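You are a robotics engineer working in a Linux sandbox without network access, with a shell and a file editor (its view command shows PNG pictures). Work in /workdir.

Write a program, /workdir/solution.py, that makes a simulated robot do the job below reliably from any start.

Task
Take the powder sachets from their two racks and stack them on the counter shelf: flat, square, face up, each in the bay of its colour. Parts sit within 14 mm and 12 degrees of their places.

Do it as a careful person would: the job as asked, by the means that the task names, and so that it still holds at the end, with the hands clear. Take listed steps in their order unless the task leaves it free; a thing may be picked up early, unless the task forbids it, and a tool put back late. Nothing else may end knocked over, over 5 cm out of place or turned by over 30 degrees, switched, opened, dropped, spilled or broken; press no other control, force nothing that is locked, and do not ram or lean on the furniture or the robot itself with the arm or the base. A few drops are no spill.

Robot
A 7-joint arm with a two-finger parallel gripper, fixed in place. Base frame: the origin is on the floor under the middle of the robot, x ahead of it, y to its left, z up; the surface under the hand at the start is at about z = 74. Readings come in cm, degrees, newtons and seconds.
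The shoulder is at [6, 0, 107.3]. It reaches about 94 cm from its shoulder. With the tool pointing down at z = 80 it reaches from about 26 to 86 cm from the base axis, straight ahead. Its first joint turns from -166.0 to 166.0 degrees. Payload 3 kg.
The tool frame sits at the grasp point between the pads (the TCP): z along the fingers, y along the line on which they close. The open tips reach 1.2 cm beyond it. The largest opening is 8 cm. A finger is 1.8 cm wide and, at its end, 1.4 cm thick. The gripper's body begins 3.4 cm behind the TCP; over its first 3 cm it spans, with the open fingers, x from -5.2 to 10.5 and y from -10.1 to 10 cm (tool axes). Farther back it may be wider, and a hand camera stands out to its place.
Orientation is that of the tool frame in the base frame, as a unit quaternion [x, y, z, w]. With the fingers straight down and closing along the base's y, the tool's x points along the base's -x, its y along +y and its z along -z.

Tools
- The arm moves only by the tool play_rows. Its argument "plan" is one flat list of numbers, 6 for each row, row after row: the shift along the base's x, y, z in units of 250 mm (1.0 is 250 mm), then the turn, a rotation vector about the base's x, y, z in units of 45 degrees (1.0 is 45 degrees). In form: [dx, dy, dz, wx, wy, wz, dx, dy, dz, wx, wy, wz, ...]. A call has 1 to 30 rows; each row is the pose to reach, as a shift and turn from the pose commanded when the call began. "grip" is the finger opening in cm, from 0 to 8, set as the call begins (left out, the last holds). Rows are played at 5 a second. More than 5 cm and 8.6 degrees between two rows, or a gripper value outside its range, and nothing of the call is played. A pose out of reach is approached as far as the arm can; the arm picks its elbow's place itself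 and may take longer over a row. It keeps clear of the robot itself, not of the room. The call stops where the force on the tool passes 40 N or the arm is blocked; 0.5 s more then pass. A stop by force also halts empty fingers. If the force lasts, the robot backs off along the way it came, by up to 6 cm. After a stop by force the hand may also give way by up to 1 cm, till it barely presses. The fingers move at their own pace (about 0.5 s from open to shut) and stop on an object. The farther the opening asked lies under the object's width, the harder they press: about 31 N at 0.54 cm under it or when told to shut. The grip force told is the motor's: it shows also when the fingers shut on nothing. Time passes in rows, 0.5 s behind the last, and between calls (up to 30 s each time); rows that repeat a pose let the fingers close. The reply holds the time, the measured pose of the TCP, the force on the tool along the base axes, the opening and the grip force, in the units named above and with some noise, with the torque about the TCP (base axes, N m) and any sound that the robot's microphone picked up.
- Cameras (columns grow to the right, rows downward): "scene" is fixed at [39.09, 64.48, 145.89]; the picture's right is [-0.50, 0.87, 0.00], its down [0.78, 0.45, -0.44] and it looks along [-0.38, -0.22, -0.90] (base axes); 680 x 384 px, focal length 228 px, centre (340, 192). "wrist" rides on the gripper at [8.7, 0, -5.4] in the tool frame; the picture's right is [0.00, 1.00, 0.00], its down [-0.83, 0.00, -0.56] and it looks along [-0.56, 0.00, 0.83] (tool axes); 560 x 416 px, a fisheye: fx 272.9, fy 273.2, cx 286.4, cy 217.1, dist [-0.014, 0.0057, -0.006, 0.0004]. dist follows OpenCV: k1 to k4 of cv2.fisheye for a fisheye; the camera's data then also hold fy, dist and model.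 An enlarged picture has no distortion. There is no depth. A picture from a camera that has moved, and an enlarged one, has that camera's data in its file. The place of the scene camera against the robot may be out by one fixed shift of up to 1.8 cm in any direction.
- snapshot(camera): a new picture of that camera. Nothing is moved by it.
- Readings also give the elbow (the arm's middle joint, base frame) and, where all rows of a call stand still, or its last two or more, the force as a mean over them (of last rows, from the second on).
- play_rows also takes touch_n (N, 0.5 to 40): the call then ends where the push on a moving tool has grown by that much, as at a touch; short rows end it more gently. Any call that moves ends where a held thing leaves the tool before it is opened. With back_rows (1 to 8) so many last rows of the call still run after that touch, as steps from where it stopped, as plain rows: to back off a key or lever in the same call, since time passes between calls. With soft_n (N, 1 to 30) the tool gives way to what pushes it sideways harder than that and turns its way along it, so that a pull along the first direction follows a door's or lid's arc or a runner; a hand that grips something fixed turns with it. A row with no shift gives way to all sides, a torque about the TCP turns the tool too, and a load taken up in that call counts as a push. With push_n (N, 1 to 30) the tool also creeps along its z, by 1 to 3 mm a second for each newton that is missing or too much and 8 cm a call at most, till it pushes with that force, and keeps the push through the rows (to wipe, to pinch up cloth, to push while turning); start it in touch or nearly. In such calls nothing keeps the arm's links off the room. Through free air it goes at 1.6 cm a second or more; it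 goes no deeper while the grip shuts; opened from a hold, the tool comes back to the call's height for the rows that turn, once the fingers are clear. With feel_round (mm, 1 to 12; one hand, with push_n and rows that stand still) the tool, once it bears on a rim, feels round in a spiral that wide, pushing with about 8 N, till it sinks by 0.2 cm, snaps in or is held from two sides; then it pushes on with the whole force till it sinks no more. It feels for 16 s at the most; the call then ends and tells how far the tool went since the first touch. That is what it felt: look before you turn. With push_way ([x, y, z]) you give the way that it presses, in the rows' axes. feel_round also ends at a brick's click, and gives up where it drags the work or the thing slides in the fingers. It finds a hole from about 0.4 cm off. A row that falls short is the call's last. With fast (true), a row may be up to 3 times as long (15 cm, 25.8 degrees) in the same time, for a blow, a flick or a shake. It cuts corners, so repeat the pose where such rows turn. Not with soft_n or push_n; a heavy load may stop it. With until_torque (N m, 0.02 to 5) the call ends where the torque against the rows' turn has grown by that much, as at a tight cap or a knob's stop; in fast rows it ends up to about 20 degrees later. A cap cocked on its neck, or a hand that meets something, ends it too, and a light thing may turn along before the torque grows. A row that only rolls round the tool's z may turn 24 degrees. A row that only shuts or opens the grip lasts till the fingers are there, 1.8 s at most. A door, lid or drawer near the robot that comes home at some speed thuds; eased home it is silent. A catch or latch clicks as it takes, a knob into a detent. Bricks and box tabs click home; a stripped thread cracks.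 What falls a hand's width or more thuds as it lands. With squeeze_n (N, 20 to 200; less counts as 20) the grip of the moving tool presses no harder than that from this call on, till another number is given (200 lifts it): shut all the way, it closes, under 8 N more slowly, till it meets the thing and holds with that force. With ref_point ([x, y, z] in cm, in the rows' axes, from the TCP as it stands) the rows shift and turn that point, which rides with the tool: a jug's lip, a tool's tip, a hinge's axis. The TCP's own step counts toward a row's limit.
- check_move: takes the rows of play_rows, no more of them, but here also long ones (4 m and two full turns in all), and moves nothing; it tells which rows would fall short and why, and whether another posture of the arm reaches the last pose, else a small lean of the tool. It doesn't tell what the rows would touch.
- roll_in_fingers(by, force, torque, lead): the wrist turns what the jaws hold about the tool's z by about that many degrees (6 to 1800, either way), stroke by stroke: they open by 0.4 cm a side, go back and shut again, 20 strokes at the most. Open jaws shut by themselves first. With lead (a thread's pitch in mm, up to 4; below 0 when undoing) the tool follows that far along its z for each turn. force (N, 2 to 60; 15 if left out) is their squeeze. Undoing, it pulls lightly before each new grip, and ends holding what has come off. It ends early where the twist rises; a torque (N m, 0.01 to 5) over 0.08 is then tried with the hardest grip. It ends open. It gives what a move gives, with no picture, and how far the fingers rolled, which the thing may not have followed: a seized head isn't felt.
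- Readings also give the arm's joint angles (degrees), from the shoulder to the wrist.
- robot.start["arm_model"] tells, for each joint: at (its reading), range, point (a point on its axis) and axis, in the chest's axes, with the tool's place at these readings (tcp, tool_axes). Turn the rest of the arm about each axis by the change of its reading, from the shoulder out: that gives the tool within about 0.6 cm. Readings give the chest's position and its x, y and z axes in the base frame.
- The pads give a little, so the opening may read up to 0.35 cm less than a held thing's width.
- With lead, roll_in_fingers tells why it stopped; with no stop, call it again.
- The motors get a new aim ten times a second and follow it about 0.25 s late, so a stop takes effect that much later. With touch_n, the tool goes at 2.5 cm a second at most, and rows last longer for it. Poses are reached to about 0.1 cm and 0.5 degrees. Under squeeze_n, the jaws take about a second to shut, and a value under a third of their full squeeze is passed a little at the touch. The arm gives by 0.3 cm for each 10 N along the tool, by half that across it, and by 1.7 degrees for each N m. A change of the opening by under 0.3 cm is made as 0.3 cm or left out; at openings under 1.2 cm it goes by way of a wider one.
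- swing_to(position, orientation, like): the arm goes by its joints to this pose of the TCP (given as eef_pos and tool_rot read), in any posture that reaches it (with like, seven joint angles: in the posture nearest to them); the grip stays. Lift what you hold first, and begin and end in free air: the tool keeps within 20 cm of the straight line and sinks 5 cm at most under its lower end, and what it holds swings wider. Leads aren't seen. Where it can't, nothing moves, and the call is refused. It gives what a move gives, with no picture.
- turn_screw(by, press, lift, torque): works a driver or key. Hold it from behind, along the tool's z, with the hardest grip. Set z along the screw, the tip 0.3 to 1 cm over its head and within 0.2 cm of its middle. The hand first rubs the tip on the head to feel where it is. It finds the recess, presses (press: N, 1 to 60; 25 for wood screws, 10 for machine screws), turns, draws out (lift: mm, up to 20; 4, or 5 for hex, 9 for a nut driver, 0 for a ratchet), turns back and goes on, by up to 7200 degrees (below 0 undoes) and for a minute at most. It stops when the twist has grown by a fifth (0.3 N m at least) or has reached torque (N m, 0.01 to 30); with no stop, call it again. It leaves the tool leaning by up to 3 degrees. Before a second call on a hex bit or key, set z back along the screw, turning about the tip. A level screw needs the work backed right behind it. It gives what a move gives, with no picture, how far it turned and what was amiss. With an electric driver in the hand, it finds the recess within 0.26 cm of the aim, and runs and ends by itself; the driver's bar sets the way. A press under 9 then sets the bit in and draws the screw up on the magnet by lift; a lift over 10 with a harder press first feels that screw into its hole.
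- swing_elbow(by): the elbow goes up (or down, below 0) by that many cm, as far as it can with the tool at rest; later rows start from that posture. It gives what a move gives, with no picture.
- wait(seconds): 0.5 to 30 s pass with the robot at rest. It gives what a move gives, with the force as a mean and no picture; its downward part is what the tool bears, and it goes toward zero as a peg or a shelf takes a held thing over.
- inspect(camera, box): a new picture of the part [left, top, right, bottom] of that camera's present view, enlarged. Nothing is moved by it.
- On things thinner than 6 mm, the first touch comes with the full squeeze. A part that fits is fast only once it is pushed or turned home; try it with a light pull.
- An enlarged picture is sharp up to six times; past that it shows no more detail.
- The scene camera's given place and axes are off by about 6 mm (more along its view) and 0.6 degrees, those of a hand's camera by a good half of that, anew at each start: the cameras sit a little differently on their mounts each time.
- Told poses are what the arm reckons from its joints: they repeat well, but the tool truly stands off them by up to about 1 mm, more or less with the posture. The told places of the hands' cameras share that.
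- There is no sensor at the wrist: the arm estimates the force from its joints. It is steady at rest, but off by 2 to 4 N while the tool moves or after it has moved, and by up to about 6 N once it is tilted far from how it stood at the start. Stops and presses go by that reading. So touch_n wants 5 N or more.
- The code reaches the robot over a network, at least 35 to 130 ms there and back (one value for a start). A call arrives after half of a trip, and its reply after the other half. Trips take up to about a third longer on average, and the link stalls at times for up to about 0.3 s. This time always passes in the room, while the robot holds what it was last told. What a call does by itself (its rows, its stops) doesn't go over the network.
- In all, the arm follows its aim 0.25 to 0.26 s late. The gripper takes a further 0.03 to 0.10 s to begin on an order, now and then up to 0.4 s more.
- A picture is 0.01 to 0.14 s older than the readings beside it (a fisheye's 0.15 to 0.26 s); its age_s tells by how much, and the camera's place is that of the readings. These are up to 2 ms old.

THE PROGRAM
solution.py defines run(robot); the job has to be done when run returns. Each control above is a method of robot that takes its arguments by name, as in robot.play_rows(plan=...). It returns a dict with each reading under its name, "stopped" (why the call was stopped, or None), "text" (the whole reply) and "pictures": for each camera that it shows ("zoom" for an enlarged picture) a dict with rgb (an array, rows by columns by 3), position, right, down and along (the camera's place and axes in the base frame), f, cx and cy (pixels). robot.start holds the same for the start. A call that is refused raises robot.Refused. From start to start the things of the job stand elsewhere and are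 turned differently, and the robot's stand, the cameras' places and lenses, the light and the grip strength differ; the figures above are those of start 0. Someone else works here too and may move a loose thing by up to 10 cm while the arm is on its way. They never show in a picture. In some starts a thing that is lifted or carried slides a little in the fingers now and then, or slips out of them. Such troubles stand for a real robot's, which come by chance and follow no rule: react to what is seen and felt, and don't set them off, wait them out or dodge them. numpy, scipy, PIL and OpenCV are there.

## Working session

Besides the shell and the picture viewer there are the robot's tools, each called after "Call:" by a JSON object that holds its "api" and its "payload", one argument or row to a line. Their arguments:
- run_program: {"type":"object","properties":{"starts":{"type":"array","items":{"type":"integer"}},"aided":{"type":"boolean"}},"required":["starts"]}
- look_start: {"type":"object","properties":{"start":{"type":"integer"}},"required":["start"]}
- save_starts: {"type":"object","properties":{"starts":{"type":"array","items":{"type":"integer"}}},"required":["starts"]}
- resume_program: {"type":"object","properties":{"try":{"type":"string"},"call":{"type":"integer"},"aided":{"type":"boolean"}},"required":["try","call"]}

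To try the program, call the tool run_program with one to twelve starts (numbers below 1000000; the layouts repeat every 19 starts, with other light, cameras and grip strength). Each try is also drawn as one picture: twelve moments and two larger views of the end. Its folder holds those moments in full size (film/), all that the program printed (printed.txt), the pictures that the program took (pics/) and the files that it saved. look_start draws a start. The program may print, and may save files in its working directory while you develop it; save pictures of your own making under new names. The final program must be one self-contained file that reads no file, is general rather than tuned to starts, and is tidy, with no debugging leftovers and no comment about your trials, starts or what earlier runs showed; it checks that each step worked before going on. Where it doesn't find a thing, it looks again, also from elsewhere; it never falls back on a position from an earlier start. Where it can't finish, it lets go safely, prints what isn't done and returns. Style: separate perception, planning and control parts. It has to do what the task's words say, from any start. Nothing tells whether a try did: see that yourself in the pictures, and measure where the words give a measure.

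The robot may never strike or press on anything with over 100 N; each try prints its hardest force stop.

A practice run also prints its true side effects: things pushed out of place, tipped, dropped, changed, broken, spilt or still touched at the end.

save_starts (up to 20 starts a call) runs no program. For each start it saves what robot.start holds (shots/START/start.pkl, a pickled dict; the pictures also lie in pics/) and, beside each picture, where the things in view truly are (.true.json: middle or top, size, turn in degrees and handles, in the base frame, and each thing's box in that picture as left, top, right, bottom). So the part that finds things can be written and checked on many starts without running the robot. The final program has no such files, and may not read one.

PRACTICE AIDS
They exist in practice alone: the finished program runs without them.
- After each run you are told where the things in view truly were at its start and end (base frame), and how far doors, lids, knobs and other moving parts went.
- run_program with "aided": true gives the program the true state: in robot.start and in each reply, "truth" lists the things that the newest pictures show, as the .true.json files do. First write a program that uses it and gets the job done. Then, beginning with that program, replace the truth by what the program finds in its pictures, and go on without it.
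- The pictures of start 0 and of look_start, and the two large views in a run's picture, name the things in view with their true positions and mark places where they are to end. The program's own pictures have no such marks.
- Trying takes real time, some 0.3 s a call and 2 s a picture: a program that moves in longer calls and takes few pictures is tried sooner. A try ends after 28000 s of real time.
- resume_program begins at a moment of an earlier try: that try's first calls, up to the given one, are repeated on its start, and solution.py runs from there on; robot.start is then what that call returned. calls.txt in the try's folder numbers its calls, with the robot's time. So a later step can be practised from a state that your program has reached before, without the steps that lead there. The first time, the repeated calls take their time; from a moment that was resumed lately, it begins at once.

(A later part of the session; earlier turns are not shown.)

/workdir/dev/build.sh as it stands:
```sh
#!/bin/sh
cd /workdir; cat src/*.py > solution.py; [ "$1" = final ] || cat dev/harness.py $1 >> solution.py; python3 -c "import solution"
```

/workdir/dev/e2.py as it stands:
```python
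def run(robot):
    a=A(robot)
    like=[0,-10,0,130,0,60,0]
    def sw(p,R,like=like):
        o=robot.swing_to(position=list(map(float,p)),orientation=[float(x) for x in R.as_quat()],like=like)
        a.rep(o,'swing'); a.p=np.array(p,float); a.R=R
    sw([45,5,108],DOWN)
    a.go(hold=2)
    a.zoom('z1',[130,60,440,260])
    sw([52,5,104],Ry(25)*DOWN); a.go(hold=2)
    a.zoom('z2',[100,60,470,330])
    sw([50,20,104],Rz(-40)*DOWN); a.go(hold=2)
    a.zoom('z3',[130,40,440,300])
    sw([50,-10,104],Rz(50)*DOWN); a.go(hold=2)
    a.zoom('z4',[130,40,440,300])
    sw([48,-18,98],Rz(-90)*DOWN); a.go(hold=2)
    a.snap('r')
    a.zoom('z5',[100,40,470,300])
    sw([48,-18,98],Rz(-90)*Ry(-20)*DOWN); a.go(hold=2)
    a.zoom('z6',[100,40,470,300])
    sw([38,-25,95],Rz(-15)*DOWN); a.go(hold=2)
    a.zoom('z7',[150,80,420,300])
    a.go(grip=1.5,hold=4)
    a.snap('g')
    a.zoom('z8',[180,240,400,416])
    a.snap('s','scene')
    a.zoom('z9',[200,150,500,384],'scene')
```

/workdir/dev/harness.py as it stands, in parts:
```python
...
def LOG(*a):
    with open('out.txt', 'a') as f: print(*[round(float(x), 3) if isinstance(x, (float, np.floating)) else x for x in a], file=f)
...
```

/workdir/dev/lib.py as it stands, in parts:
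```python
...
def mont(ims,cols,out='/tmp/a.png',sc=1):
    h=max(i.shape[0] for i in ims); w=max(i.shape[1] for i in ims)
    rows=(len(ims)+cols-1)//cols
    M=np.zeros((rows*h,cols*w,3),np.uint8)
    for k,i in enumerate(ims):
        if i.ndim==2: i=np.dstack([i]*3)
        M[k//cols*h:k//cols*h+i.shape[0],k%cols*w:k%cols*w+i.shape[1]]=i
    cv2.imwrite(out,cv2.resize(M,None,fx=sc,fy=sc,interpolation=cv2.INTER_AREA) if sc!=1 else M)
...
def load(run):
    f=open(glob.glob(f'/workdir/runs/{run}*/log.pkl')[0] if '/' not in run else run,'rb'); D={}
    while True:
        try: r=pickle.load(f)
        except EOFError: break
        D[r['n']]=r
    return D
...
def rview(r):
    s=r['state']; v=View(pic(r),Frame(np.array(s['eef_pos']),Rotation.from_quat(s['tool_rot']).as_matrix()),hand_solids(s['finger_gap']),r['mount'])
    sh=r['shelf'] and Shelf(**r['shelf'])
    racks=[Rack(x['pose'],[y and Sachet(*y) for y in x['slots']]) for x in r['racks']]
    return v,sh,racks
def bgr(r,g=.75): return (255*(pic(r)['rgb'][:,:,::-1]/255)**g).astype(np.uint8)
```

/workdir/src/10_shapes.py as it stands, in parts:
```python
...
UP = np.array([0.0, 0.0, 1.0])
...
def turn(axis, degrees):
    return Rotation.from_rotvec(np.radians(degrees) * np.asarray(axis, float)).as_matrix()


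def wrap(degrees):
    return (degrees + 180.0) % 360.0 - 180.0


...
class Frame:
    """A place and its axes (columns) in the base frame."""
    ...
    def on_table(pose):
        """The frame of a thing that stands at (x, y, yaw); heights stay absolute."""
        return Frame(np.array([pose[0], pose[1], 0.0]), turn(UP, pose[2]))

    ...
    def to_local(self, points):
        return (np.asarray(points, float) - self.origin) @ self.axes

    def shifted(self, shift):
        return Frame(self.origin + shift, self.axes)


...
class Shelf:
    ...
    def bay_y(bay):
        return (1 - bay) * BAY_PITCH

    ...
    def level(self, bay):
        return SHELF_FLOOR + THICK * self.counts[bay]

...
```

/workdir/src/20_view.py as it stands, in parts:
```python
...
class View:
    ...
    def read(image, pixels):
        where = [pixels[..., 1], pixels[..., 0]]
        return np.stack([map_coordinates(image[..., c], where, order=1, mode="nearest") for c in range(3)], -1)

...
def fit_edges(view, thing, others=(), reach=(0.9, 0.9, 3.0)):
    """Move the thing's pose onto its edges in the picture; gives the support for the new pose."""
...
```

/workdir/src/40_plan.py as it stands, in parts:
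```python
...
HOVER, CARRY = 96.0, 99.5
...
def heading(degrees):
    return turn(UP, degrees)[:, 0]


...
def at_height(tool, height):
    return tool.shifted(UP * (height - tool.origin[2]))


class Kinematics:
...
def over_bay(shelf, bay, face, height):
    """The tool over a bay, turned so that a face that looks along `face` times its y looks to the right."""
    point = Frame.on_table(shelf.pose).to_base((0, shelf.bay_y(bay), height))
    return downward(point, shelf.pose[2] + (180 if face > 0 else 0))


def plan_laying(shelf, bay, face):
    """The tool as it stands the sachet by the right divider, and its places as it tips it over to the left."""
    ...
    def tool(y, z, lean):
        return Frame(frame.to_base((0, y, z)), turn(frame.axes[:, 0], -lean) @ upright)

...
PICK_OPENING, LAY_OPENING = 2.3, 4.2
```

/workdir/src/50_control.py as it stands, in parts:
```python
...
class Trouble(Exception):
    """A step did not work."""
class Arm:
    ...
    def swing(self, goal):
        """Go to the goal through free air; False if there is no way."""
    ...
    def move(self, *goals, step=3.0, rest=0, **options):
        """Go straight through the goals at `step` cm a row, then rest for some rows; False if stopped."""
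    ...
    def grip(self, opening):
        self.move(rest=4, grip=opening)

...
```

```bash
cd /workdir; for s in 0 1 2 3 5 7; do echo == $s; grep -n '!!\|REFUSED\|True\|cpu\|sound\|thud' runs/009_start$s/out.txt | cut -c1-200; grep '^top' runs/009_start$s/out.txt | awk '{$1="";print}' | sed 's/\[0[. ]*0[. ]*0.[0-9]*\]//' | cut -c1-70 | head -$([ $s = 0 ] && echo 18 || echo 0); done; grep -h ' H ' runs/009_start*/out.txt | tr -d '[]' | awk '{printf "%.1f %.1f %.1f %s %s\n",$2,$3,$4,$5,$6}' | sort | uniq -c | sort -k2 -n | head -60
```

```text
== 0
48:!! slipped in lifting
538:cpu 13.579
 0 1 1.0 0.633 [-0.1 -0.47 -0.03] [0.78 0. 0. ] 0.168
 0 2 1.0 0.647 [ 0.91 -0.76 0.02] [0.81 0. 0. ] 0.17
 0 3 1.0 0.71 [ 0.92 -0.75 0.05] [0.8 0. 0. ] 0.182
 0 4 -1.0 0.762 [ 0.71 -0.23 -0.64] [0.91 0. 0. ] 0.196
 0 5 1.0 0.8 [ 0. -0.4 0.08] [0.79 0. 0. ] 0.207
 0 6 -1.0 0.746 [ 0.14 0.07 -0.02] [0.89 0. 0. ] 0.222
 1 1 1.0 0.633 [-0.03 -0.41 0.07] [0. 0.79 0. ] 0.169
 1 2 1.0 0.701 [ 0.93 -0.78 0.1 ] [0. 0.83 0. ] 0.173
 1 3 -1.0 0.725 [ 0.04 -0.78 -0.08] [0. 0.87 0. ] 0.192
 1 4 1.0 0.779 [ 0.69 -0.77 -0. ] [0. 0.8 0. ] 0.2
 1 5 -1.0 0.775 [ 0.12 -0.74 -0.06] [0. 0.88 0. ] 0.22
 1 6 -1.0 0.754 [ 0.07 -0.69 -0.57] [0. 0.86 0. ] 0.233
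 2 1 1.0 0.588 [-0.06 -0.54 0.1 ]  0.174
 2 2 -1.0 0.65 [ 0.21 -0.8 0.15]  0.184
 2 3 1.0 0.688 [-0.06 -0.73 0.18]  0.193
 2 4 -1.0 0.85 [ 0.66 -0.54 -0.69]  0.203
 2 5 -1.0 0.8 [ 0.4 -0.1 0.17]  0.219
 2 6 1.0 0.704 [-0.35 -0.46 0.68]  0.218
== 1
488:cpu 13.857
== 2
324:!! slipped in lifting
413:!! slipped in lifting
476:!! slipped in lifting
531:cpu 14.164
== 3
494:cpu 14.2
== 5
111:!! slipped in lifting
357:!! slipped in lifting
544:cpu 14.698
== 7
209:!! slipped in lifting
523:cpu 13.824
      1 -0.3 -0.0 3.6 90 9.7
      1 -0.3 -0.0 3.8 90 9.6
      1 -0.3 -0.0 3.8 91 9.6
      1 -0.3 -0.1 3.8 91 9.7
      1 -0.3 -0.1 3.9 90 9.7
      1 -0.3 0.1 3.7 89 9.8
      2 -0.3 -0.0 3.6 90 9.6
      2 -0.3 -0.1 3.7 90 9.6
      1 -0.2 -0.0 3.6 91 9.6
      1 -0.2 -0.0 3.7 89 9.7
      1 -0.2 -0.0 3.8 90 9.6
      1 -0.2 -0.0 3.8 90 9.7
      1 -0.2 -0.0 3.9 89 9.6
      1 -0.2 -0.1 3.6 91 9.6
      1 -0.2 0.0 3.6 90 9.6
      1 -0.2 0.0 3.6 90 9.7
      1 -0.2 0.0 3.7 90 9.6
      1 -0.2 0.0 3.7 90 9.7
      1 -0.2 0.0 3.7 91 9.6
      1 -0.2 0.0 3.7 91 9.7
      1 -0.2 0.0 3.8 89 9.6
      1 -0.2 0.0 3.8 90 9.7
      1 -0.2 0.0 4.0 90 9.7
      1 -0.2 0.0 4.3 90 9.6
      1 -0.2 0.1 3.6 89 9.6
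      1 -0.2 0.1 3.6 89 9.7
      1 -0.2 0.1 3.6 90 9.6
      1 -0.2 0.1 3.7 90 9.6
      1 -0.2 0.1 3.7 90 9.7
      1 -0.2 0.1 3.7 91 9.7
      1 -0.2 0.1 3.8 90 9.6
      1 -0.2 0.1 3.8 90 9.7
      1 -0.2 0.1 4.0 90 9.7
      2 -0.2 -0.1 3.7 90 9.6
      2 -0.2 0.0 3.7 89 9.6
      2 -0.2 0.1 3.7 89 9.7
      2 -0.2 0.1 3.8 89 9.6
      2 -0.2 0.1 3.8 91 9.7
      3 -0.2 -0.0 3.7 89 9.6
      4 -0.2 0.1 3.7 89 9.6
      5 -0.2 0.0 3.7 89 9.7
      1 -0.1 -0.0 3.6 89 9.6
      1 -0.1 -0.0 3.6 89 9.7
      1 -0.1 -0.0 3.6 90 9.6
      1 -0.1 -0.0 3.7 89 9.7
      1 -0.1 -0.0 3.7 90 9.6
      1 -0.1 -0.0 3.7 91 9.6
      1 -0.1 -0.0 3.8 90 9.6
      1 -0.1 -0.0 3.8 91 9.7
      1 -0.1 -0.0 4.2 90 9.8
      1 -0.1 -0.0 4.3 90 9.7
      1 -0.1 -0.1 3.6 90 9.6
      1 -0.1 -0.1 3.6 91 9.6
      1 -0.1 -0.1 3.7 90 9.6
      1 -0.1 -0.1 3.7 90 9.7
      1 -0.1 0.0 3.6 90 9.6
      1 -0.1 0.0 3.6 90 9.7
      1 -0.1 0.0 3.7 89 9.6
      1 -0.1 0.0 3.7 91 9.8
      1 -0.1 0.0 3.8 89 9.7
```

View /workdir/runs/009_start0/film.png

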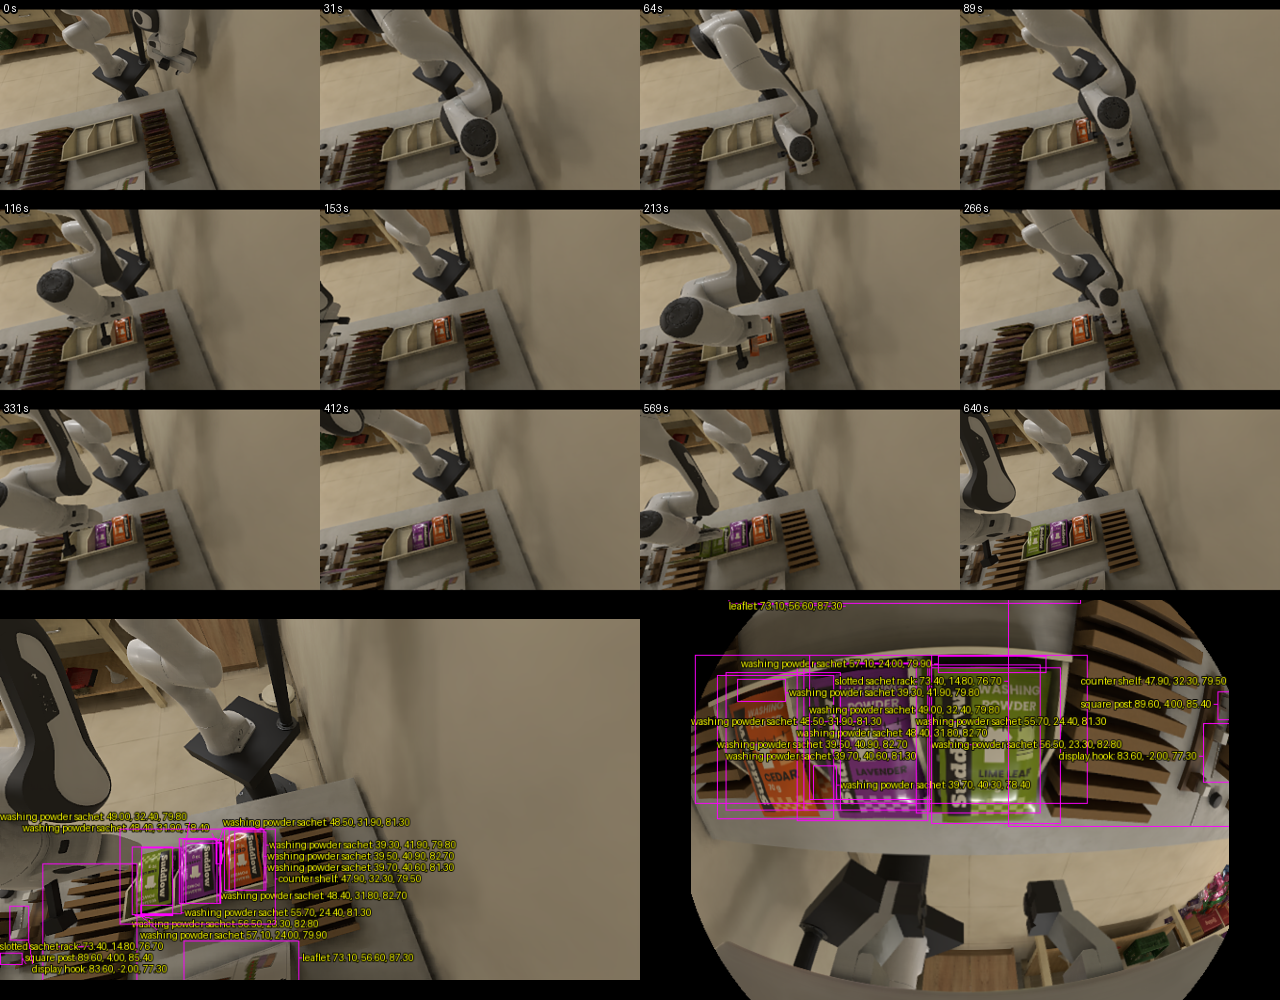

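```bash
cd /workdir; cat > dev/acc.py <<'E'
exec(open('/workdir/dev/lib.py').read())
import os
verbose='-v' in sys.argv
for d in sorted(glob.glob(f'/workdir/runs/{sys.argv[1]}_start*'),key=lambda d:int(d.split('start')[1])):
    D=load(d+'/log.pkl')
    T=[t for r in D.values() for t in (r['truth'] or []) if 'shelf' in t['name']]
    if not T: print(d,'no truth'); continue
    F=Frame.on_table([*T[-1]['centre'][:2],T[-1]['yaw']+90]); first={}; last={}; held=None; hd={}
    for r in D.values():
        s=r['state']; tool=Frame(np.array(s['eef_pos']),Rotation.from_quat(s['tool_rot']).as_matrix())
        for t in r['truth'] or []:
            if 'sachet' not in t['name'] or 'rack' in t['name']: continue
            c=F.to_local(t['centre'])
            if c[2]>88: held=tool.to_local(t['centre'])*[tool.axes[:,0]@F.axes[:,0],1,1]
            elif abs(c[0])<9 and abs(c[1])<18:
                bay=int(round(1-c[1]/12)); k=(bay,int(round((c[2]-75.5)/1.45)))
                v=(c[0],c[1]-Shelf.bay_y(bay),wrap(t['yaw']-T[-1]['yaw']),t.get('tilt'))
                if k not in first: first[k]=v; hd[k]=held
                last[k]=v
    w=max(last,key=lambda k:np.hypot(*last[k][:2]))
    print(os.path.basename(d),'n',len(last),'worst %.2f'%np.hypot(*last[w][:2]),w,'yaw',max(abs(v[2]) for v in last.values()),'tilt',max(abs(v[3]) for v in last.values()))
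    if verbose:
        for b in range(3): print('   ',' | '.join('h%+.1f,%.1f %+.1f,%+.1f>%+.1f,%+.1f'%(hd[k][0],hd[k][2],*first[k][:2],*last[k][:2]) for k in sorted(last) if k[0]==b))
E
python3 dev/acc.py 009 -v; grep -h -B1 -A4 '!!' runs/009_start*/out.txt | grep -v 'pic\|!!' | cut -c1-190 | grep 'left the\| T '; grep -h stood runs/009_start[02]/out.txt | cut -c1-60 | paste - - 
```

```text
009_start0 n 18 worst 1.12 (0, 3) yaw 1.0 tilt 0
    h-0.2,3.7 -0.1,-0.5>+0.0,-0.1 | h-0.3,3.7 -0.1,-0.8>-0.1,-0.3 | h-0.2,4.0 -0.1,-0.8>-0.1,-0.5 | h-0.0,3.6 +0.7,-0.3>+0.7,+0.9 | h-0.1,4.3 +0.0,-0.4>+0.1,-0.3 | h-0.0,3.8 +0.1,+0.0>+0.1,+0.0
    h-0.2,3.7 +0.0,-0.4>-0.1,-0.4 | h-0.2,3.7 -0.1,-0.8>+0.0,-0.7 | h+0.1,3.7 +0.1,-0.8>+0.1,-0.6 | h+0.1,3.7 +0.8,-0.8>+0.8,-0.7 | h-0.0,3.7 +0.1,-0.8>+0.1,-0.7 | h+0.0,4.2 +0.0,-0.7>+0.0,-0.7
    h-0.1,3.7 -0.1,-0.5>-0.1,-0.5 | h+0.1,3.7 +0.2,-0.8>+0.1,-0.7 | h-0.2,4.0 -0.1,-0.8>-0.1,-0.6 | h-0.1,3.7 +0.6,-0.5>+0.6,-0.4 | h-0.0,3.6 +0.4,-0.1>-0.1,+0.9 | h+0.1,4.3 -0.3,-0.4>-0.3,-0.4
/workdir/runs/009_start1 no truth
009_start2 n 18 worst 1.00 (0, 3) yaw 1.0 tilt 0
    h-0.0,3.7 -0.1,-0.5>-0.1,-0.4 | h+0.1,3.7 +0.1,-0.3>-0.1,+0.9 | h+0.1,3.7 -0.1,-0.8>-0.1,-0.5 | h+0.1,3.8 +0.4,+0.9>+0.4,+0.9 | h-0.1,3.7 -0.2,-0.6>-0.1,-0.5 | h+0.2,3.8 +0.1,-0.1>+0.1,-0.1
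    h-0.1,3.7 -0.3,-0.4>-0.2,-0.4 | h-0.0,3.7 -0.2,-0.8>-0.1,-0.7 | h+0.1,3.7 +0.1,-0.8>+0.1,-0.7 | h+0.1,3.8 +0.4,-0.6>+0.3,-0.6 | h+0.1,3.8 +0.1,-0.7>+0.1,-0.6 | h+0.1,3.7 +0.1,-0.5>+0.1,-0.5
    h-0.0,3.8 -0.1,-0.5>-0.1,-0.4 | h+0.2,3.9 +0.1,-0.8>+0.1,-0.4 | h+0.0,3.7 +0.1,-0.8>+0.1,-0.0 | h+0.2,4.3 +0.4,-0.3>+0.6,+0.8 | h+0.2,3.7 +0.1,-0.6>+0.1,-0.4 | h-0.0,3.7 +0.0,-0.0>+0.0,-0.0
/workdir/runs/009_start3 no truth
009_start5 n 18 worst 1.10 (1, 3) yaw 1.0 tilt 0
    h-0.2,3.7 +0.1,-0.5>+0.1,-0.5 | h-0.0,3.7 +0.1,-0.8>+0.1,-0.1 | h-0.0,3.7 +0.1,-0.8>+0.1,+0.3 | h+0.2,3.7 +0.5,+0.1>+0.5,+0.1 | h-0.3,3.8 -0.1,-0.8>-0.1,-0.3 | h+0.1,4.0 +0.2,-0.8>+0.2,-0.8
    h-0.1,3.6 +0.1,-0.5>+0.1,-0.4 | h-0.2,3.6 -0.0,-0.8>-0.1,-0.8 | h-0.1,3.8 -0.0,-0.8>+0.1,-0.8 | h-0.1,3.7 +0.8,-0.8>+0.8,-0.8 | h+0.2,3.7 +0.3,-0.7>+0.3,-0.7 | h-0.0,3.7 -0.0,-0.6>-0.0,-0.6
    h-0.0,3.7 +0.1,-0.6>+0.1,-0.5 | h+0.0,3.8 -0.0,-0.9>+0.1,-0.8 | h-0.0,4.4 +0.1,-0.8>+0.1,-0.7 | h+0.2,3.7 +0.8,-0.7>+0.8,-0.4 | h+0.2,3.7 +0.4,-0.7>+0.4,-0.7 | h-0.1,3.7 +0.1,-0.4>+0.1,-0.4
009_start7 n 18 worst 1.09 (0, 3) yaw 1.0 tilt 0
    h+0.2,3.7 +0.2,-0.5>+0.2,-0.5 | h+0.2,3.8 +0.1,-0.8>+0.2,-0.8 | h+0.1,3.8 +0.1,-0.8>+0.2,-0.8 | h+0.2,3.6 +0.8,-0.8>+0.8,-0.8 | h-0.3,3.6 -0.3,-0.5>-0.2,-0.5 | h+0.2,3.8 +0.3,-0.7>+0.3,-0.7
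    h+0.2,3.6 +0.2,-0.5>+0.3,-0.4 | h+0.1,3.7 +0.1,-0.8>+0.2,-0.8 | h-0.1,3.7 -0.1,-0.8>-0.0,-0.7 | h-0.2,3.6 +0.5,-0.6>+0.6,-0.6 | h+0.3,3.9 +0.4,-0.8>+0.3,-0.7 | h+0.2,3.7 +0.2,-0.6>+0.2,-0.6
    h+0.1,3.8 +0.1,-0.6>+0.1,-0.5 | h-0.2,4.1 -0.2,-0.8>-0.2,-0.8 | h-0.0,3.7 -0.1,-0.8>-0.0,-0.7 | h+0.2,3.7 +0.6,-0.8>+0.7,-0.7 | h+0.1,4.2 +0.3,-0.6>+0.3,-0.4 | h-0.1,3.7 -0.1,-0.7>-0.1,-0.7
   #43 play_ 56.6 [37.7, 65.92, 88.2] F [0.1, -1.9, -1.3] g 0.0 24.8 q [63, 45, 2, 80, -2, 56, -69] stopped in row 5: the held thing left the tool; the commanded pose is 
   #259 play_ 403.6 [68.76, 5.87, 89.15] F [0.6, -0.1, -0.8] g 0.0 29.6 q [6, 27, -1, 110, 0, 43, 46] stopped in row 6: the held thing left the tool; the commanded pose is 
      T owder sachet [48.6, 32.1, 79.9] -45.0 0 [79.1, 80.6]
   #327 play_ 502.9 [20.04, 53.23, 87.68] F [2.5, -0.3, -2.3] g 0.0 30.7 q [71, 18, 4, 127, -2, 36, -48] stopped in row 4: the held thing left the tool; the commanded pose is 
   #376 play_ 576.4 [73.39, 11.21, 90.42] F [1.8, -0.1, -2.2] g 0.0 30.5 q [11, 34, -1, 95, 0, 51, 50] stopped in row 6: the held thing left the tool; the commanded pose is 
   #93 play_ 142.8 [13.25, 53.89, 90.26] F [-1.0, 0.2, -2.9] g 0.0 29.2 q [78, 14, 4, 128, -2, 38, -54] stopped in row 6: the held thing left the tool; the commanded pose is 
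   #285 play_ 457.0 [63.64, 18.37, 89.32] F [0.9, 1.1, -4.3] g 0.0 29.8 q [18, 23, 0, 115, 0, 41, 59] stopped in row 5: the held thing left the tool; the commanded pose is 
      T owder sachet [39.7, 55.4, 79.9] -45.0 0 [79.1, 80.6]
   #172 play_ 264.6 [38.51, 71.77, 91.05] F [0.0, 1.5, 1.6] g 0.0 32.4 q [64, 58, 3, 52, -2, 71, -58] stopped in row 6: the held thing left the tool; the commanded pose is 
stood [ 0.04  0.01 -0.08] [1.2, -1.8, -0.6]	stood [ 0.06  0.03 -0.26] [0.9, -2.0, 1.6]
stood [ 0.08 -0.    0.06] [1.9, -0.6, 1.1]	stood [ 0.01  0.08 -0.24] [2.0, -0.3, 2.6]
stood [-0.    0.03 -0.14] [2.3, -1.6, 4.0]	stood [ 0.06 -0.05 -0.35] [2.6, -2.7, 0.8]
stood [ 0.05  0.07 -0.13] [1.4, -2.6, -0.9]	stood [ 0.01  0.08 -0.2 ] [1.5, -3.7, 3.9]
stood [ 0.01 -0.01 -0.08] [2.5, -1.1, 1.3]	stood [ 0.04 -0.07 -0.24] [1.5, -2.5, 2.4]
stood [ 0.05  0.04 -0.07] [1.1, -0.9, 1.0]	stood [ 0.08 -0.01  0.33] [1.0, -1.9, 2.3]
stood [ 0.06 -0.06 -0.04] [1.0, -0.1, 0.5]	stood [ 0.03 -0.01 -0.17] [2.1, -2.4, 3.2]
stood [0.04 0.06 0.16] [1.8, -0.9, 2.1]	stood [ 0.01  0.02 -0.21] [1.9, -1.1, 0.9]
stood [-0.06  0.01 -0.25] [3.7, -2.7, 0.9]	stood [ 0.01 -0.03  0.31] [1.1, -2.3, 1.7]
stood [ 0.05  0.06 -0.09] [0.6, 0.9, 0.4]	stood [-0.    0.01 -0.12] [0.4, 0.0, 0.4]
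stood [ 0.1  -0.   -0.03] [-0.6, -0.7, 0.9]	stood [ 0.   -0.03 -0.3 ] [1.5, -0.9, 1.2]
stood [ 0.04 -0.06 -0.32] [1.9, -1.0, 3.2]	stood [-0.02 -0.04 -0.36] [0.7, -0.7, 2.0]
stood [-0.04  0.02 -0.07] [1.9, 0.0, 1.7]	stood [ 0.   -0.01 -0.2 ] [2.2, -0.2, 3.2]
stood [ 0.05 -0.07 -0.15] [0.7, -0.5, 1.0]	stood [ 0.07  0.03 -0.2 ] [0.0, 0.0, 2.4]
stood [ 0.04  0.06 -0.08] [1.9, 1.7, -0.5]	stood [ 0.   -0.02 -0.18] [0.7, -0.9, 2.1]
stood [0.03 0.12 0.03] [0.5, 0.9, 0.3]	stood [-0.01 -0.03  0.08] [0.6, -0.1, -1.0]
stood [ 0.08 -0.03 -0.14] [2.1, -0.7, 2.4]	stood [ 0.06  0.15 -0.14] [0.7, 0.6, 2.8]
stood [ 0.07 -0.11 -0.22] [2.7, -0.2, 2.3]	stood [-0.03 -0.   -0.28] [1.1, -0.5, 1.4]
```

```bash
cd /workdir; cat > dev/x1.py <<'E'
class Job(Job):
    def probe(s, bay, tag):
        o = s.arm.robot.r.snapshot(camera='wrist'); F = Frame.on_table(s.shelf.pose); out = []
        for t in o['truth']:
            c = F.to_local(t['centre']) - (0, s.shelf.bay_y(bay), 0)
            if 'sachet' in t['name'] and abs(c[1]) < 6 and abs(c[0]) < 8 and c[2] > s.shelf.level(bay) - 1.2:
                out.append(f"{c} y{t['yaw']} t{t.get('tilt')} {t['foot_top_z']}")
        LOG('PR', s.shelf.counts[bay], tag, F.to_local(s.arm.tool.origin) - (0, s.shelf.bay_y(bay), 0), s.arm.state['force'], *out)
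    def lay(s, bay, face):
        arm, shelf = s.arm, s.shelf
        above = over_bay(shelf, bay, face, CARRY); arm.swing(above)
        stand, loosen, clear = plan_laying(shelf, bay, face)
        left = heading(shelf.pose[2] + 90)
        arm.move(at_height(stand, CARRY - 3).shifted(0.6 * left), stand.shifted(2.5 * UP + 0.4 * left), step=2)
        arm.move(stand.shifted(0.5 * UP), stand.shifted(-0.4 * UP), step=0.2, touch_n=6)
        s.probe(bay, 'stood')
        arm.grip(PICK_OPENING); s.probe(bay, 'open')
        arm.move(loosen, step=0.6); s.probe(bay, 'loose')
        arm.grip(LAY_OPENING); s.probe(bay, 'wide')
        for k in (.33, .66, 1):
            w = Rotation.from_matrix(clear.axes @ loosen.axes.T).as_rotvec()
            arm.move(Frame(loosen.origin + k * (clear.origin - loosen.origin), Rotation.from_rotvec(w * k).as_matrix() @ loosen.axes), step=0.5); s.probe(bay, k)
        arm.move(at_height(clear, CARRY)); s.probe(bay, 'up')
        shelf.counts[bay] += 1
        if shelf.counts[bay] == 6: raise Trouble('enough')
E
dev/build.sh dev/x1.py
```

```text
(no output)
```

Call:
{"api": "run_program", "payload": {
  "starts": [2],
  "aided": true
}}

```text
start 2: the program ran to its end; ended at 254 s after 208 calls; force stops 0; side effects: none; picture: runs/010_start2/film.png
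truly, at the start (base frame, cm): washing powder sachet middle [14.2, 49.4, 79.3], turned -45.0 degrees; washing powder sachet middle [17.1, 51.4, 79.3], turned -45.0 degrees; washing powder sachet middle [20.0, 53.4, 79.3], turned -45.0 degrees; washing powder sachet middle [22.8, 55.4, 79.3], turned -45.0 degrees; washing powder sachet middle [25.7, 57.4, 79.3], turned -45.0 degrees; washing powder sachet middle [28.6, 59.4, 79.3], turned -45.0 degrees; washing powder sachet middle [31.4, 61.4, 79.3], turned -45.0 degrees; washing powder sachet middle [34.3, 63.4, 79.3], turned -45.0 degrees; washing powder sachet middle [37.2, 65.4, 79.3], turned -45.0 degrees; washing powder sachet middle [64.4, 0.6, 79.3], turned 0.0 degrees; washing powder sachet middle [66.7, 3.3, 79.3], turned 0.0 degrees; washing powder sachet middle [68.9, 5.9, 79.3], turned 0.0 degrees; washing powder sachet middle [71.2, 8.6, 79.3], turned 0.0 degrees; washing powder sachet middle [73.5, 11.3, 79.3], turned 0.0 degrees; washing powder sachet middle [75.7, 13.9, 79.3], turned 0.0 degrees; washing powder sachet middle [78.0, 16.6, 79.3], turned 0.0 degrees
truly, at the end (base frame, cm): washing powder sachet middle [17.1, 51.4, 79.3], turned 96.0 degrees; washing powder sachet middle [20.0, 53.4, 79.3], turned 96.0 degrees; washing powder sachet middle [22.8, 55.4, 79.3], turned 96.0 degrees; washing powder sachet middle [28.6, 59.4, 79.3], turned 96.0 degrees; washing powder sachet middle [39.7, 40.3, 75.5], turned -45.0 degrees; washing powder sachet middle [34.3, 63.4, 79.3], turned 96.0 degrees; washing powder sachet middle [37.2, 65.4, 79.3], turned 96.0 degrees; washing powder sachet middle [64.3, 0.6, 79.3], turned -12.0 degrees; washing powder sachet middle [39.9, 40.7, 82.8],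 turned -45.0 degrees; washing powder sachet middle [68.9, 5.9, 79.3], turned -15.0 degrees; washing powder sachet middle [39.7, 40.3, 81.3], turned -45.0 degrees; washing powder sachet middle [73.5, 11.3, 79.3], turned -15.0 degrees; washing powder sachet middle [75.8, 13.9, 79.3], turned -15.0 degrees; washing powder sachet middle [78.1, 16.6, 79.3], turned -15.0 degrees; washing powder sachet middle [80.3, 19.3, 79.3], turned -15.0 degrees; washing powder sachet middle [40.3, 41.0, 79.9], turned -45.0 degrees
Not done: enough
```

```bash
cd /workdir; grep '^PR' runs/010_start2/out.txt | cut -c4-
```

```text
0 stood [-0.04 -2.48 83.1 ] [0.9, 0.6, -1.0] [-0.04 -3.21 79.6 ] y-45.0 t76 [74.7, 84.4]
0 open [-0.04 -2.47 83.1 ] [0.8, 0.5, -0.7] [-0.04 -2.93 79.5 ] y-45.0 t73 [74.7, 84.3]
0 loose [-0.01 -1.14 83.25] [0.8, 0.6, 0.1] [ 0.03 -2.15 79.3 ] y-45.0 t63 [74.7, 83.9]
0 wide [-0.01 -1.15 83.25] [0.9, 0.6, 0.0] [-0.04 -1.65 79.1 ] y-45.0 t57 [74.7, 83.5]
0 0.33 [-0.01 -0.55 82.78] [0.0, 0.7, 1.0] [-0.04 -1.94 78.5 ] y-45.0 t45 [74.6, 82.4]
0 0.66 [ 0.04  0.17 82.4 ] [1.4, 0.7, 0.9] [-0.04 -0.66 75.5 ] y-45.0 t0 [74.8, 76.2]
0 1 [-0.01  0.9  82.04] [1.0, 0.5, -0.3] [-0.04 -0.66 75.5 ] y-45.0 t0 [74.8, 76.2]
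0 up [-0.08  0.85 99.45] [0.2, 0.0, -0.3] [-0.04 -0.66 75.5 ] y-45.0 t0 [74.8, 76.2]
1 stood [ 0.04 -2.45 84.43] [0.7, -1.7, 2.6] [ 0.03 -3.28 80.9 ] y-45.0 t75 [76.1, 85.7] [-0.04 -0.66 75.5 ] y-45.0 t0 [74.8, 76.2]
1 open [ 0.01 -2.46 84.28] [1.2, -1.4, -0.9] [ 0.03 -3.28 80.7 ] y-45.0 t67 [76.0, 85.4] [-0.04 -0.66 75.5 ] y-45.0 t0 [74.8, 76.2]
1 loose [-0.02 -1.18 84.59] [0.7, -0.2, -0.8] [ 0.03 -2.57 80.4 ] y-45.0 t57 [76.0, 84.8] [-0.04 -0.66 75.5 ] y-45.0 t0 [74.8, 76.2]
1 wide [ 0.02 -1.15 84.59] [0.5, -0.1, -0.7] [ 0.03 -2.15 80.1 ] y-45.0 t50 [75.9, 84.2] [-0.04 -0.66 75.5 ] y-45.0 t0 [74.8, 76.2]
1 0.33 [-0.08 -0.35 83.83] [0.4, 0.5, 0.8] [-0.04 -1.8  79.7 ] y-45.0 t43 [75.9, 83.5] [ 0.03 -0.59 75.5 ] y-45.0 t0 [74.8, 76.2]
1 0.66 [ 0.04  0.58 83.06] [1.3, -0.7, -0.4] [ 0.03 -0.73 77.  ] y-45.0 t0 [76.2, 77.7] [-0.04 -0.52 75.5 ] y-45.0 t0 [74.8, 76.2]
1 1 [ 0.04  1.51 82.25] [0.4, -2.8, 2.4] [ 0.03 -0.73 77.  ] y-45.0 t0 [76.2, 77.7] [-0.04 -0.52 75.5 ] y-45.0 t0 [74.8, 76.2]
1 up [ 0.02  1.53 99.4 ] [2.2, -0.5, -0.9] [ 0.03 -0.73 77.  ] y-45.0 t0 [76.2, 77.7] [-0.04 -0.52 75.5 ] y-45.0 t0 [74.8, 76.2]
2 stood [ 0.06 -2.47 86.23] [1.9, -1.8, 0.5] [ 0.1  -3.35 82.3 ] y-45.0 t76 [77.5, 87.2] [ 0.03 -0.73 76.9 ] y-45.0 t0 [76.2, 77.6]
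2 open [-0.01 -2.48 86.12] [1.0, -0.8, -2.0] [ 0.1  -3.35 82.2 ] y-45.0 t68 [77.5, 86.9] [ 0.03 -0.73 77.  ] y-45.0 t0 [76.2, 77.7]
2 loose [ 0.06 -1.18 86.11] [0.9, 0.2, -2.6] [ 0.1  -2.64 81.9 ] y-45.0 t57 [77.4, 86.3] [ 0.03 -0.73 77.  ] y-45.0 t0 [76.2, 77.7]
2 wide [ 0.05 -1.17 86.1 ] [0.8, -0.1, -2.6] [ 0.1  -2.22 81.6 ] y-45.0 t50 [77.4, 85.7] [ 0.03 -0.73 77.  ] y-45.0 t0 [76.2, 77.7]
2 0.33 [-0.03 -0.29 85.22] [0.8, 0.2, -0.1] [ 0.1 -1.8 81.1] y-45.0 t42 [77.3, 84.9] [ 0.03 -0.73 77.  ] y-45.0 t0 [76.2, 77.7]
2 0.66 [-0.03  0.57 84.41] [1.5, -0.9, -0.6] [ 0.1  -0.81 78.5 ] y-45.0 t1 [77.7, 79.2] [ 0.03 -0.73 77.  ] y-45.0 t0 [76.2, 77.7]
2 1 [-0.01  1.52 83.56] [2.2, -1.1, 1.3] [ 0.03 -0.73 78.4 ] y-45.0 t0 [77.7, 79.1] [ 0.03 -0.73 77.  ] y-45.0 t0 [76.2, 77.7]
2 up [ 0.03  1.5  99.5 ] [2.0, -1.9, 0.5] [ 0.03 -0.73 78.4 ] y-45.0 t0 [77.7, 79.1] [ 0.03 -0.73 77.  ] y-45.0 t0 [76.2, 77.7]
3 stood [ 0.04 -2.51 87.21] [1.9, 0.6, 2.2] [ 0.1  -0.66 78.3 ] y-45.0 t0 [77.6, 79.0]
3 open [-0.01 -2.47 87.05] [1.2, 0.6, -0.4] [ 0.1  -0.66 78.4 ] y-45.0 t0 [77.7, 79.1]
3 loose [ 0.01 -1.19 87.39] [0.7, -1.7, -1.8] [ 0.1  -0.66 78.4 ] y-44.0 t0 [77.7, 79.1]
3 wide [ 0.01 -1.19 87.39] [0.8, -1.7, -1.7] [ 0.1  -0.66 78.4 ] y-44.0 t0 [77.7, 79.1]
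3 0.33 [-0.03 -0.33 86.65] [-0.8, -1.6, -0.9] [ 0.1  -0.66 78.4 ] y-44.0 t0 [77.7, 79.1]
3 0.66 [ 0.04  0.63 85.83] [2.3, -2.0, -1.4] [ 0.03 -0.59 78.4 ] y-44.0 t0 [77.7, 79.1]
3 1 [-0.07  1.47 85.01] [1.1, -3.0, -0.6] [ 0.03 -0.59 78.4 ] y-44.0 t0 [77.7, 79.1]
3 up [ 0.04  1.52 99.5 ] [2.1, -0.6, -0.1] [ 0.03 -0.59 78.4 ] y-44.0 t0 [77.7, 79.1]
4 stood [-0.03 -2.54 88.74] [0.8, 0.4, 0.8] [-0.18 -3.35 85.2 ] y-44.0 t75 [80.3, 90.0]
4 open [-0.04 -2.48 88.72] [1.4, -1.2, -0.6] [-0.18 -3.35 85.  ] y-45.0 t67 [80.3, 89.8]
4 loose [ 0.04 -1.21 88.85] [0.3, -0.1, -0.6] [-0.18 -2.64 84.7 ] y-45.0 t57 [80.3, 89.2]
4 wide [ 0.01 -1.23 88.82] [-0.1, 0.2, -0.4] [-0.18 -2.22 84.4 ] y-45.0 t51 [80.3, 88.6]
4 0.33 [-0.06 -0.24 87.98] [1.7, 0.5, 0.2] [-0.11 -1.72 83.9 ] y-45.0 t42 [80.2, 87.7]
4 0.66 [ 0.    0.55 87.2 ] [1.6, -1.1, -2.1] [-0.11 -0.59 81.3 ] y-45.0 t0 [80.6, 82.0]
4 1 [ 0.04  1.52 86.45] [2.4, -0.7, 0.1] [-0.11 -0.59 81.3 ] y-45.0 t0 [80.6, 82.0]
4 up [-0.06  1.54 99.54] [0.9, 1.0, -0.8] [-0.11 -0.59 81.3 ] y-45.0 t0 [80.6, 82.0]
5 stood [ 0.05 -2.51 90.74] [1.1, -0.8, 0.5] [ 0.38 -3.49 86.6 ] y-45.0 t75 [81.7, 91.4] [-0.11 -0.59 81.2 ] y-45.0 t0 [80.5, 81.9]
5 open [ 0.06 -2.49 90.62] [1.1, -0.7, -0.8] [ 0.45 -3.42 86.5 ] y-45.0 t69 [81.8, 91.2] [-0.11 -0.59 81.3 ] y-45.0 t0 [80.6, 82.0]
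5 loose [-0.03 -1.2  90.29] [0.5, -0.7, -2.7] [ 0.38 -2.64 86.1 ] y-45.0 t57 [81.7, 90.6] [-0.04 -0.52 81.3 ] y-45.0 t0 [80.6, 82.0]
5 wide [-0.03 -1.19 90.28] [0.6, -0.9, -2.8] [ 0.38 -2.22 85.8 ] y-45.0 t50 [81.7, 90.0] [-0.04 -0.52 81.3 ] y-45.0 t0 [80.6, 82.0]
5 0.33 [ 0.02 -0.32 89.38] [1.1, -1.7, -0.3] [ 0.38 -1.8  85.4 ] y-45.0 t43 [81.6, 89.2] [-0.04 -0.52 81.3 ] y-45.0 t0 [80.6, 82.0]
5 0.66 [-0.02  0.56 88.66] [3.2, -0.5, -0.1] [ 0.38 -0.38 82.8 ] y-45.0 t0 [82.0, 83.5] [-0.04 -0.52 81.3 ] y-45.0 t0 [80.6, 82.0]
5 1 [ 0.01  1.55 87.77] [2.1, -1.4, -0.5] [ 0.38 -0.38 82.8 ] y-45.0 t0 [82.0, 83.5] [-0.04 -0.52 81.3 ] y-45.0 t0 [80.6, 82.0]
5 up [-0.03  1.55 99.49] [0.6, -0.2, 0.2] [ 0.38 -0.38 82.8 ] y-45.0 t0 [82.0, 83.5] [-0.04 -0.52 81.3 ] y-45.0 t0 [80.6, 82.0]
```

```bash
cd /workdir; cat >> dev/lib.py <<'E'

def true_rack(r,rack):
    F=Frame.on_table(rack.pose); P=[];K=[]
    for t in r['truth']:
        c=F.to_local(t['centre'])
        if 'rack' in t['name'] and np.hypot(*c[:2])<3: return np.array([*t['centre'][:2],rack.pose[2]+wrap(2*(t['yaw']+90-rack.pose[2]))/2])
        if 'powder' in t['name'] and abs(c[2]-79.3)<.15 and abs(c[1])<3 and abs(c[0])<16 and t['tilt']>80: P.append(t['centre'][:2]);K.append(round(c[0]/3.5))
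    if len(K)<3: return None
    A=np.polyfit(K,np.array(P),1); return np.array([A[1,0],A[1,1],np.degrees(np.arctan2(A[0,1],A[0,0]))])
E
cat > /tmp/e.py <<'E'
exec(open('/workdir/dev/lib.py').read())
for a in sys.argv[1:]: exec(a)
rng=np.random.default_rng(0); R=[]
for run in ('009_start0','009_start2','009_start5','009_start7'):
    D=load(run)
    for n,r in D.items():
        if 'wrist' not in r['pictures'] or not r['racks']: continue
        v,sh,racks=rview(r)
        for rack in racks:
            loc=Frame.on_table(rack.pose).to_local(v.tool.origin)
            if abs(loc[1])>8 or abs(loc[0])>22: continue
            T=true_rack(r,rack)
            if T is None: continue
            rack.pose=T+rng.uniform(-.5,.5,3)
            s=fit_edges(v,rack,[sh]); e=(rack.pose-T)@turn(UP,T[2])
            R.append((int(run[9:]),n,*e,s,abs(loc[1]),r['state']['finger_gap'],sum(bool(x) for x in rack.slots)))
R=np.array(R); print(len(R),'rms',np.sqrt((R[:,2:5]**2).mean(0)),'max',np.abs(R[:,2:5]).max(0),'support',np.percentile(R[:,5],[0,2,10,50]))
print(R[np.argsort(-np.abs(R[:,3]))[:6]]); print(R[np.argsort(R[:,5])[:5]])
E
python3 /tmp/e.py
```

```text
175 rms [0.11 0.16 0.31] max [0.28 0.35 0.64] support [0.57 0.61 0.65 0.73]
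[[  7.   395.     0.     0.35   0.53   0.79   0.03   1.2    0.  ]
 [  7.    93.    -0.05   0.34   0.18   0.61   0.01   4.2    9.  ]
 [  5.    39.     0.04   0.33   0.19   0.69   0.03   8.     9.  ]
 [  7.   102.     0.06   0.32   0.08   0.63   0.02   2.3    9.  ]
 [  5.   119.     0.03   0.31   0.12   0.72   0.01   4.22   9.  ]
 [  7.   121.    -0.     0.3    0.12   0.75   0.01   4.17   8.  ]]
[[  0.   323.     0.15  -0.12  -0.13   0.57   0.03   1.22   1.  ]
 [  0.    94.     0.04  -0.22  -0.01   0.6    0.02   1.22   6.  ]
 [  0.    27.     0.06  -0.17   0.21   0.61   0.03   8.     9.  ]
 [  7.    42.     0.02   0.12   0.21   0.61   0.02   1.2    8.  ]
 [  7.    93.    -0.05   0.34   0.18   0.61   0.01   4.2    9.  ]]
```

```bash
cd /workdir; sed -e 's/rng.uniform(-.5,.5,3)/rng.uniform(-1.2,1.2,3)/; s/fit_edges(v,rack,\[sh\])/fit_edges(v,rack,[sh],(1.5,1.5,3.))/' /tmp/e.py > /tmp/e2.py; python3 /tmp/e2.py; cat > /tmp/d.py <<'E'
exec(open('/workdir/dev/lib.py').read())
D=load('009_start0'); ims=[]
ns=[n for n,r in D.items() if r['state']['finger_gap']<1.5 and 'wrist' in r['pictures']]
for n in ns[1:30:2][:14]:
    ims.append(bgr(D[n])[40:300,226:346])
D=load('009_start5')
ns=[n for n,r in D.items() if r['state']['finger_gap']<1.5 and 'wrist' in r['pictures']]
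for n in ns[0:36:1][-14:]:
    ims.append(bgr(D[n])[40:300,226:346])
mont(ims,14)
E
python3 /tmp/d.py
```

```text
175 rms [0.11 0.16 0.31] max [0.28 0.35 0.64] support [0.57 0.62 0.65 0.73]
[[  7.   395.     0.     0.35   0.53   0.79   0.03   1.2    0.  ]
 [  7.    93.    -0.05   0.34   0.17   0.61   0.01   4.2    9.  ]
 [  5.    39.     0.04   0.33   0.2    0.69   0.03   8.     9.  ]
 [  5.   119.     0.03   0.31   0.12   0.72   0.01   4.22   9.  ]
 [  7.   102.     0.06   0.3    0.01   0.65   0.02   2.3    9.  ]
 [  7.   121.    -0.     0.3    0.13   0.75   0.01   4.17   8.  ]]
[[  0.   323.     0.15  -0.12  -0.13   0.57   0.03   1.22   1.  ]
 [  0.    94.     0.04  -0.22   0.     0.6    0.02   1.22   6.  ]
 [  7.    42.     0.02   0.11   0.22   0.61   0.02   1.2    8.  ]
 [  7.    93.    -0.05   0.34   0.17   0.61   0.01   4.2    9.  ]
 [  7.    33.    -0.     0.28   0.08   0.62   2.26   7.99   9.  ]]
```

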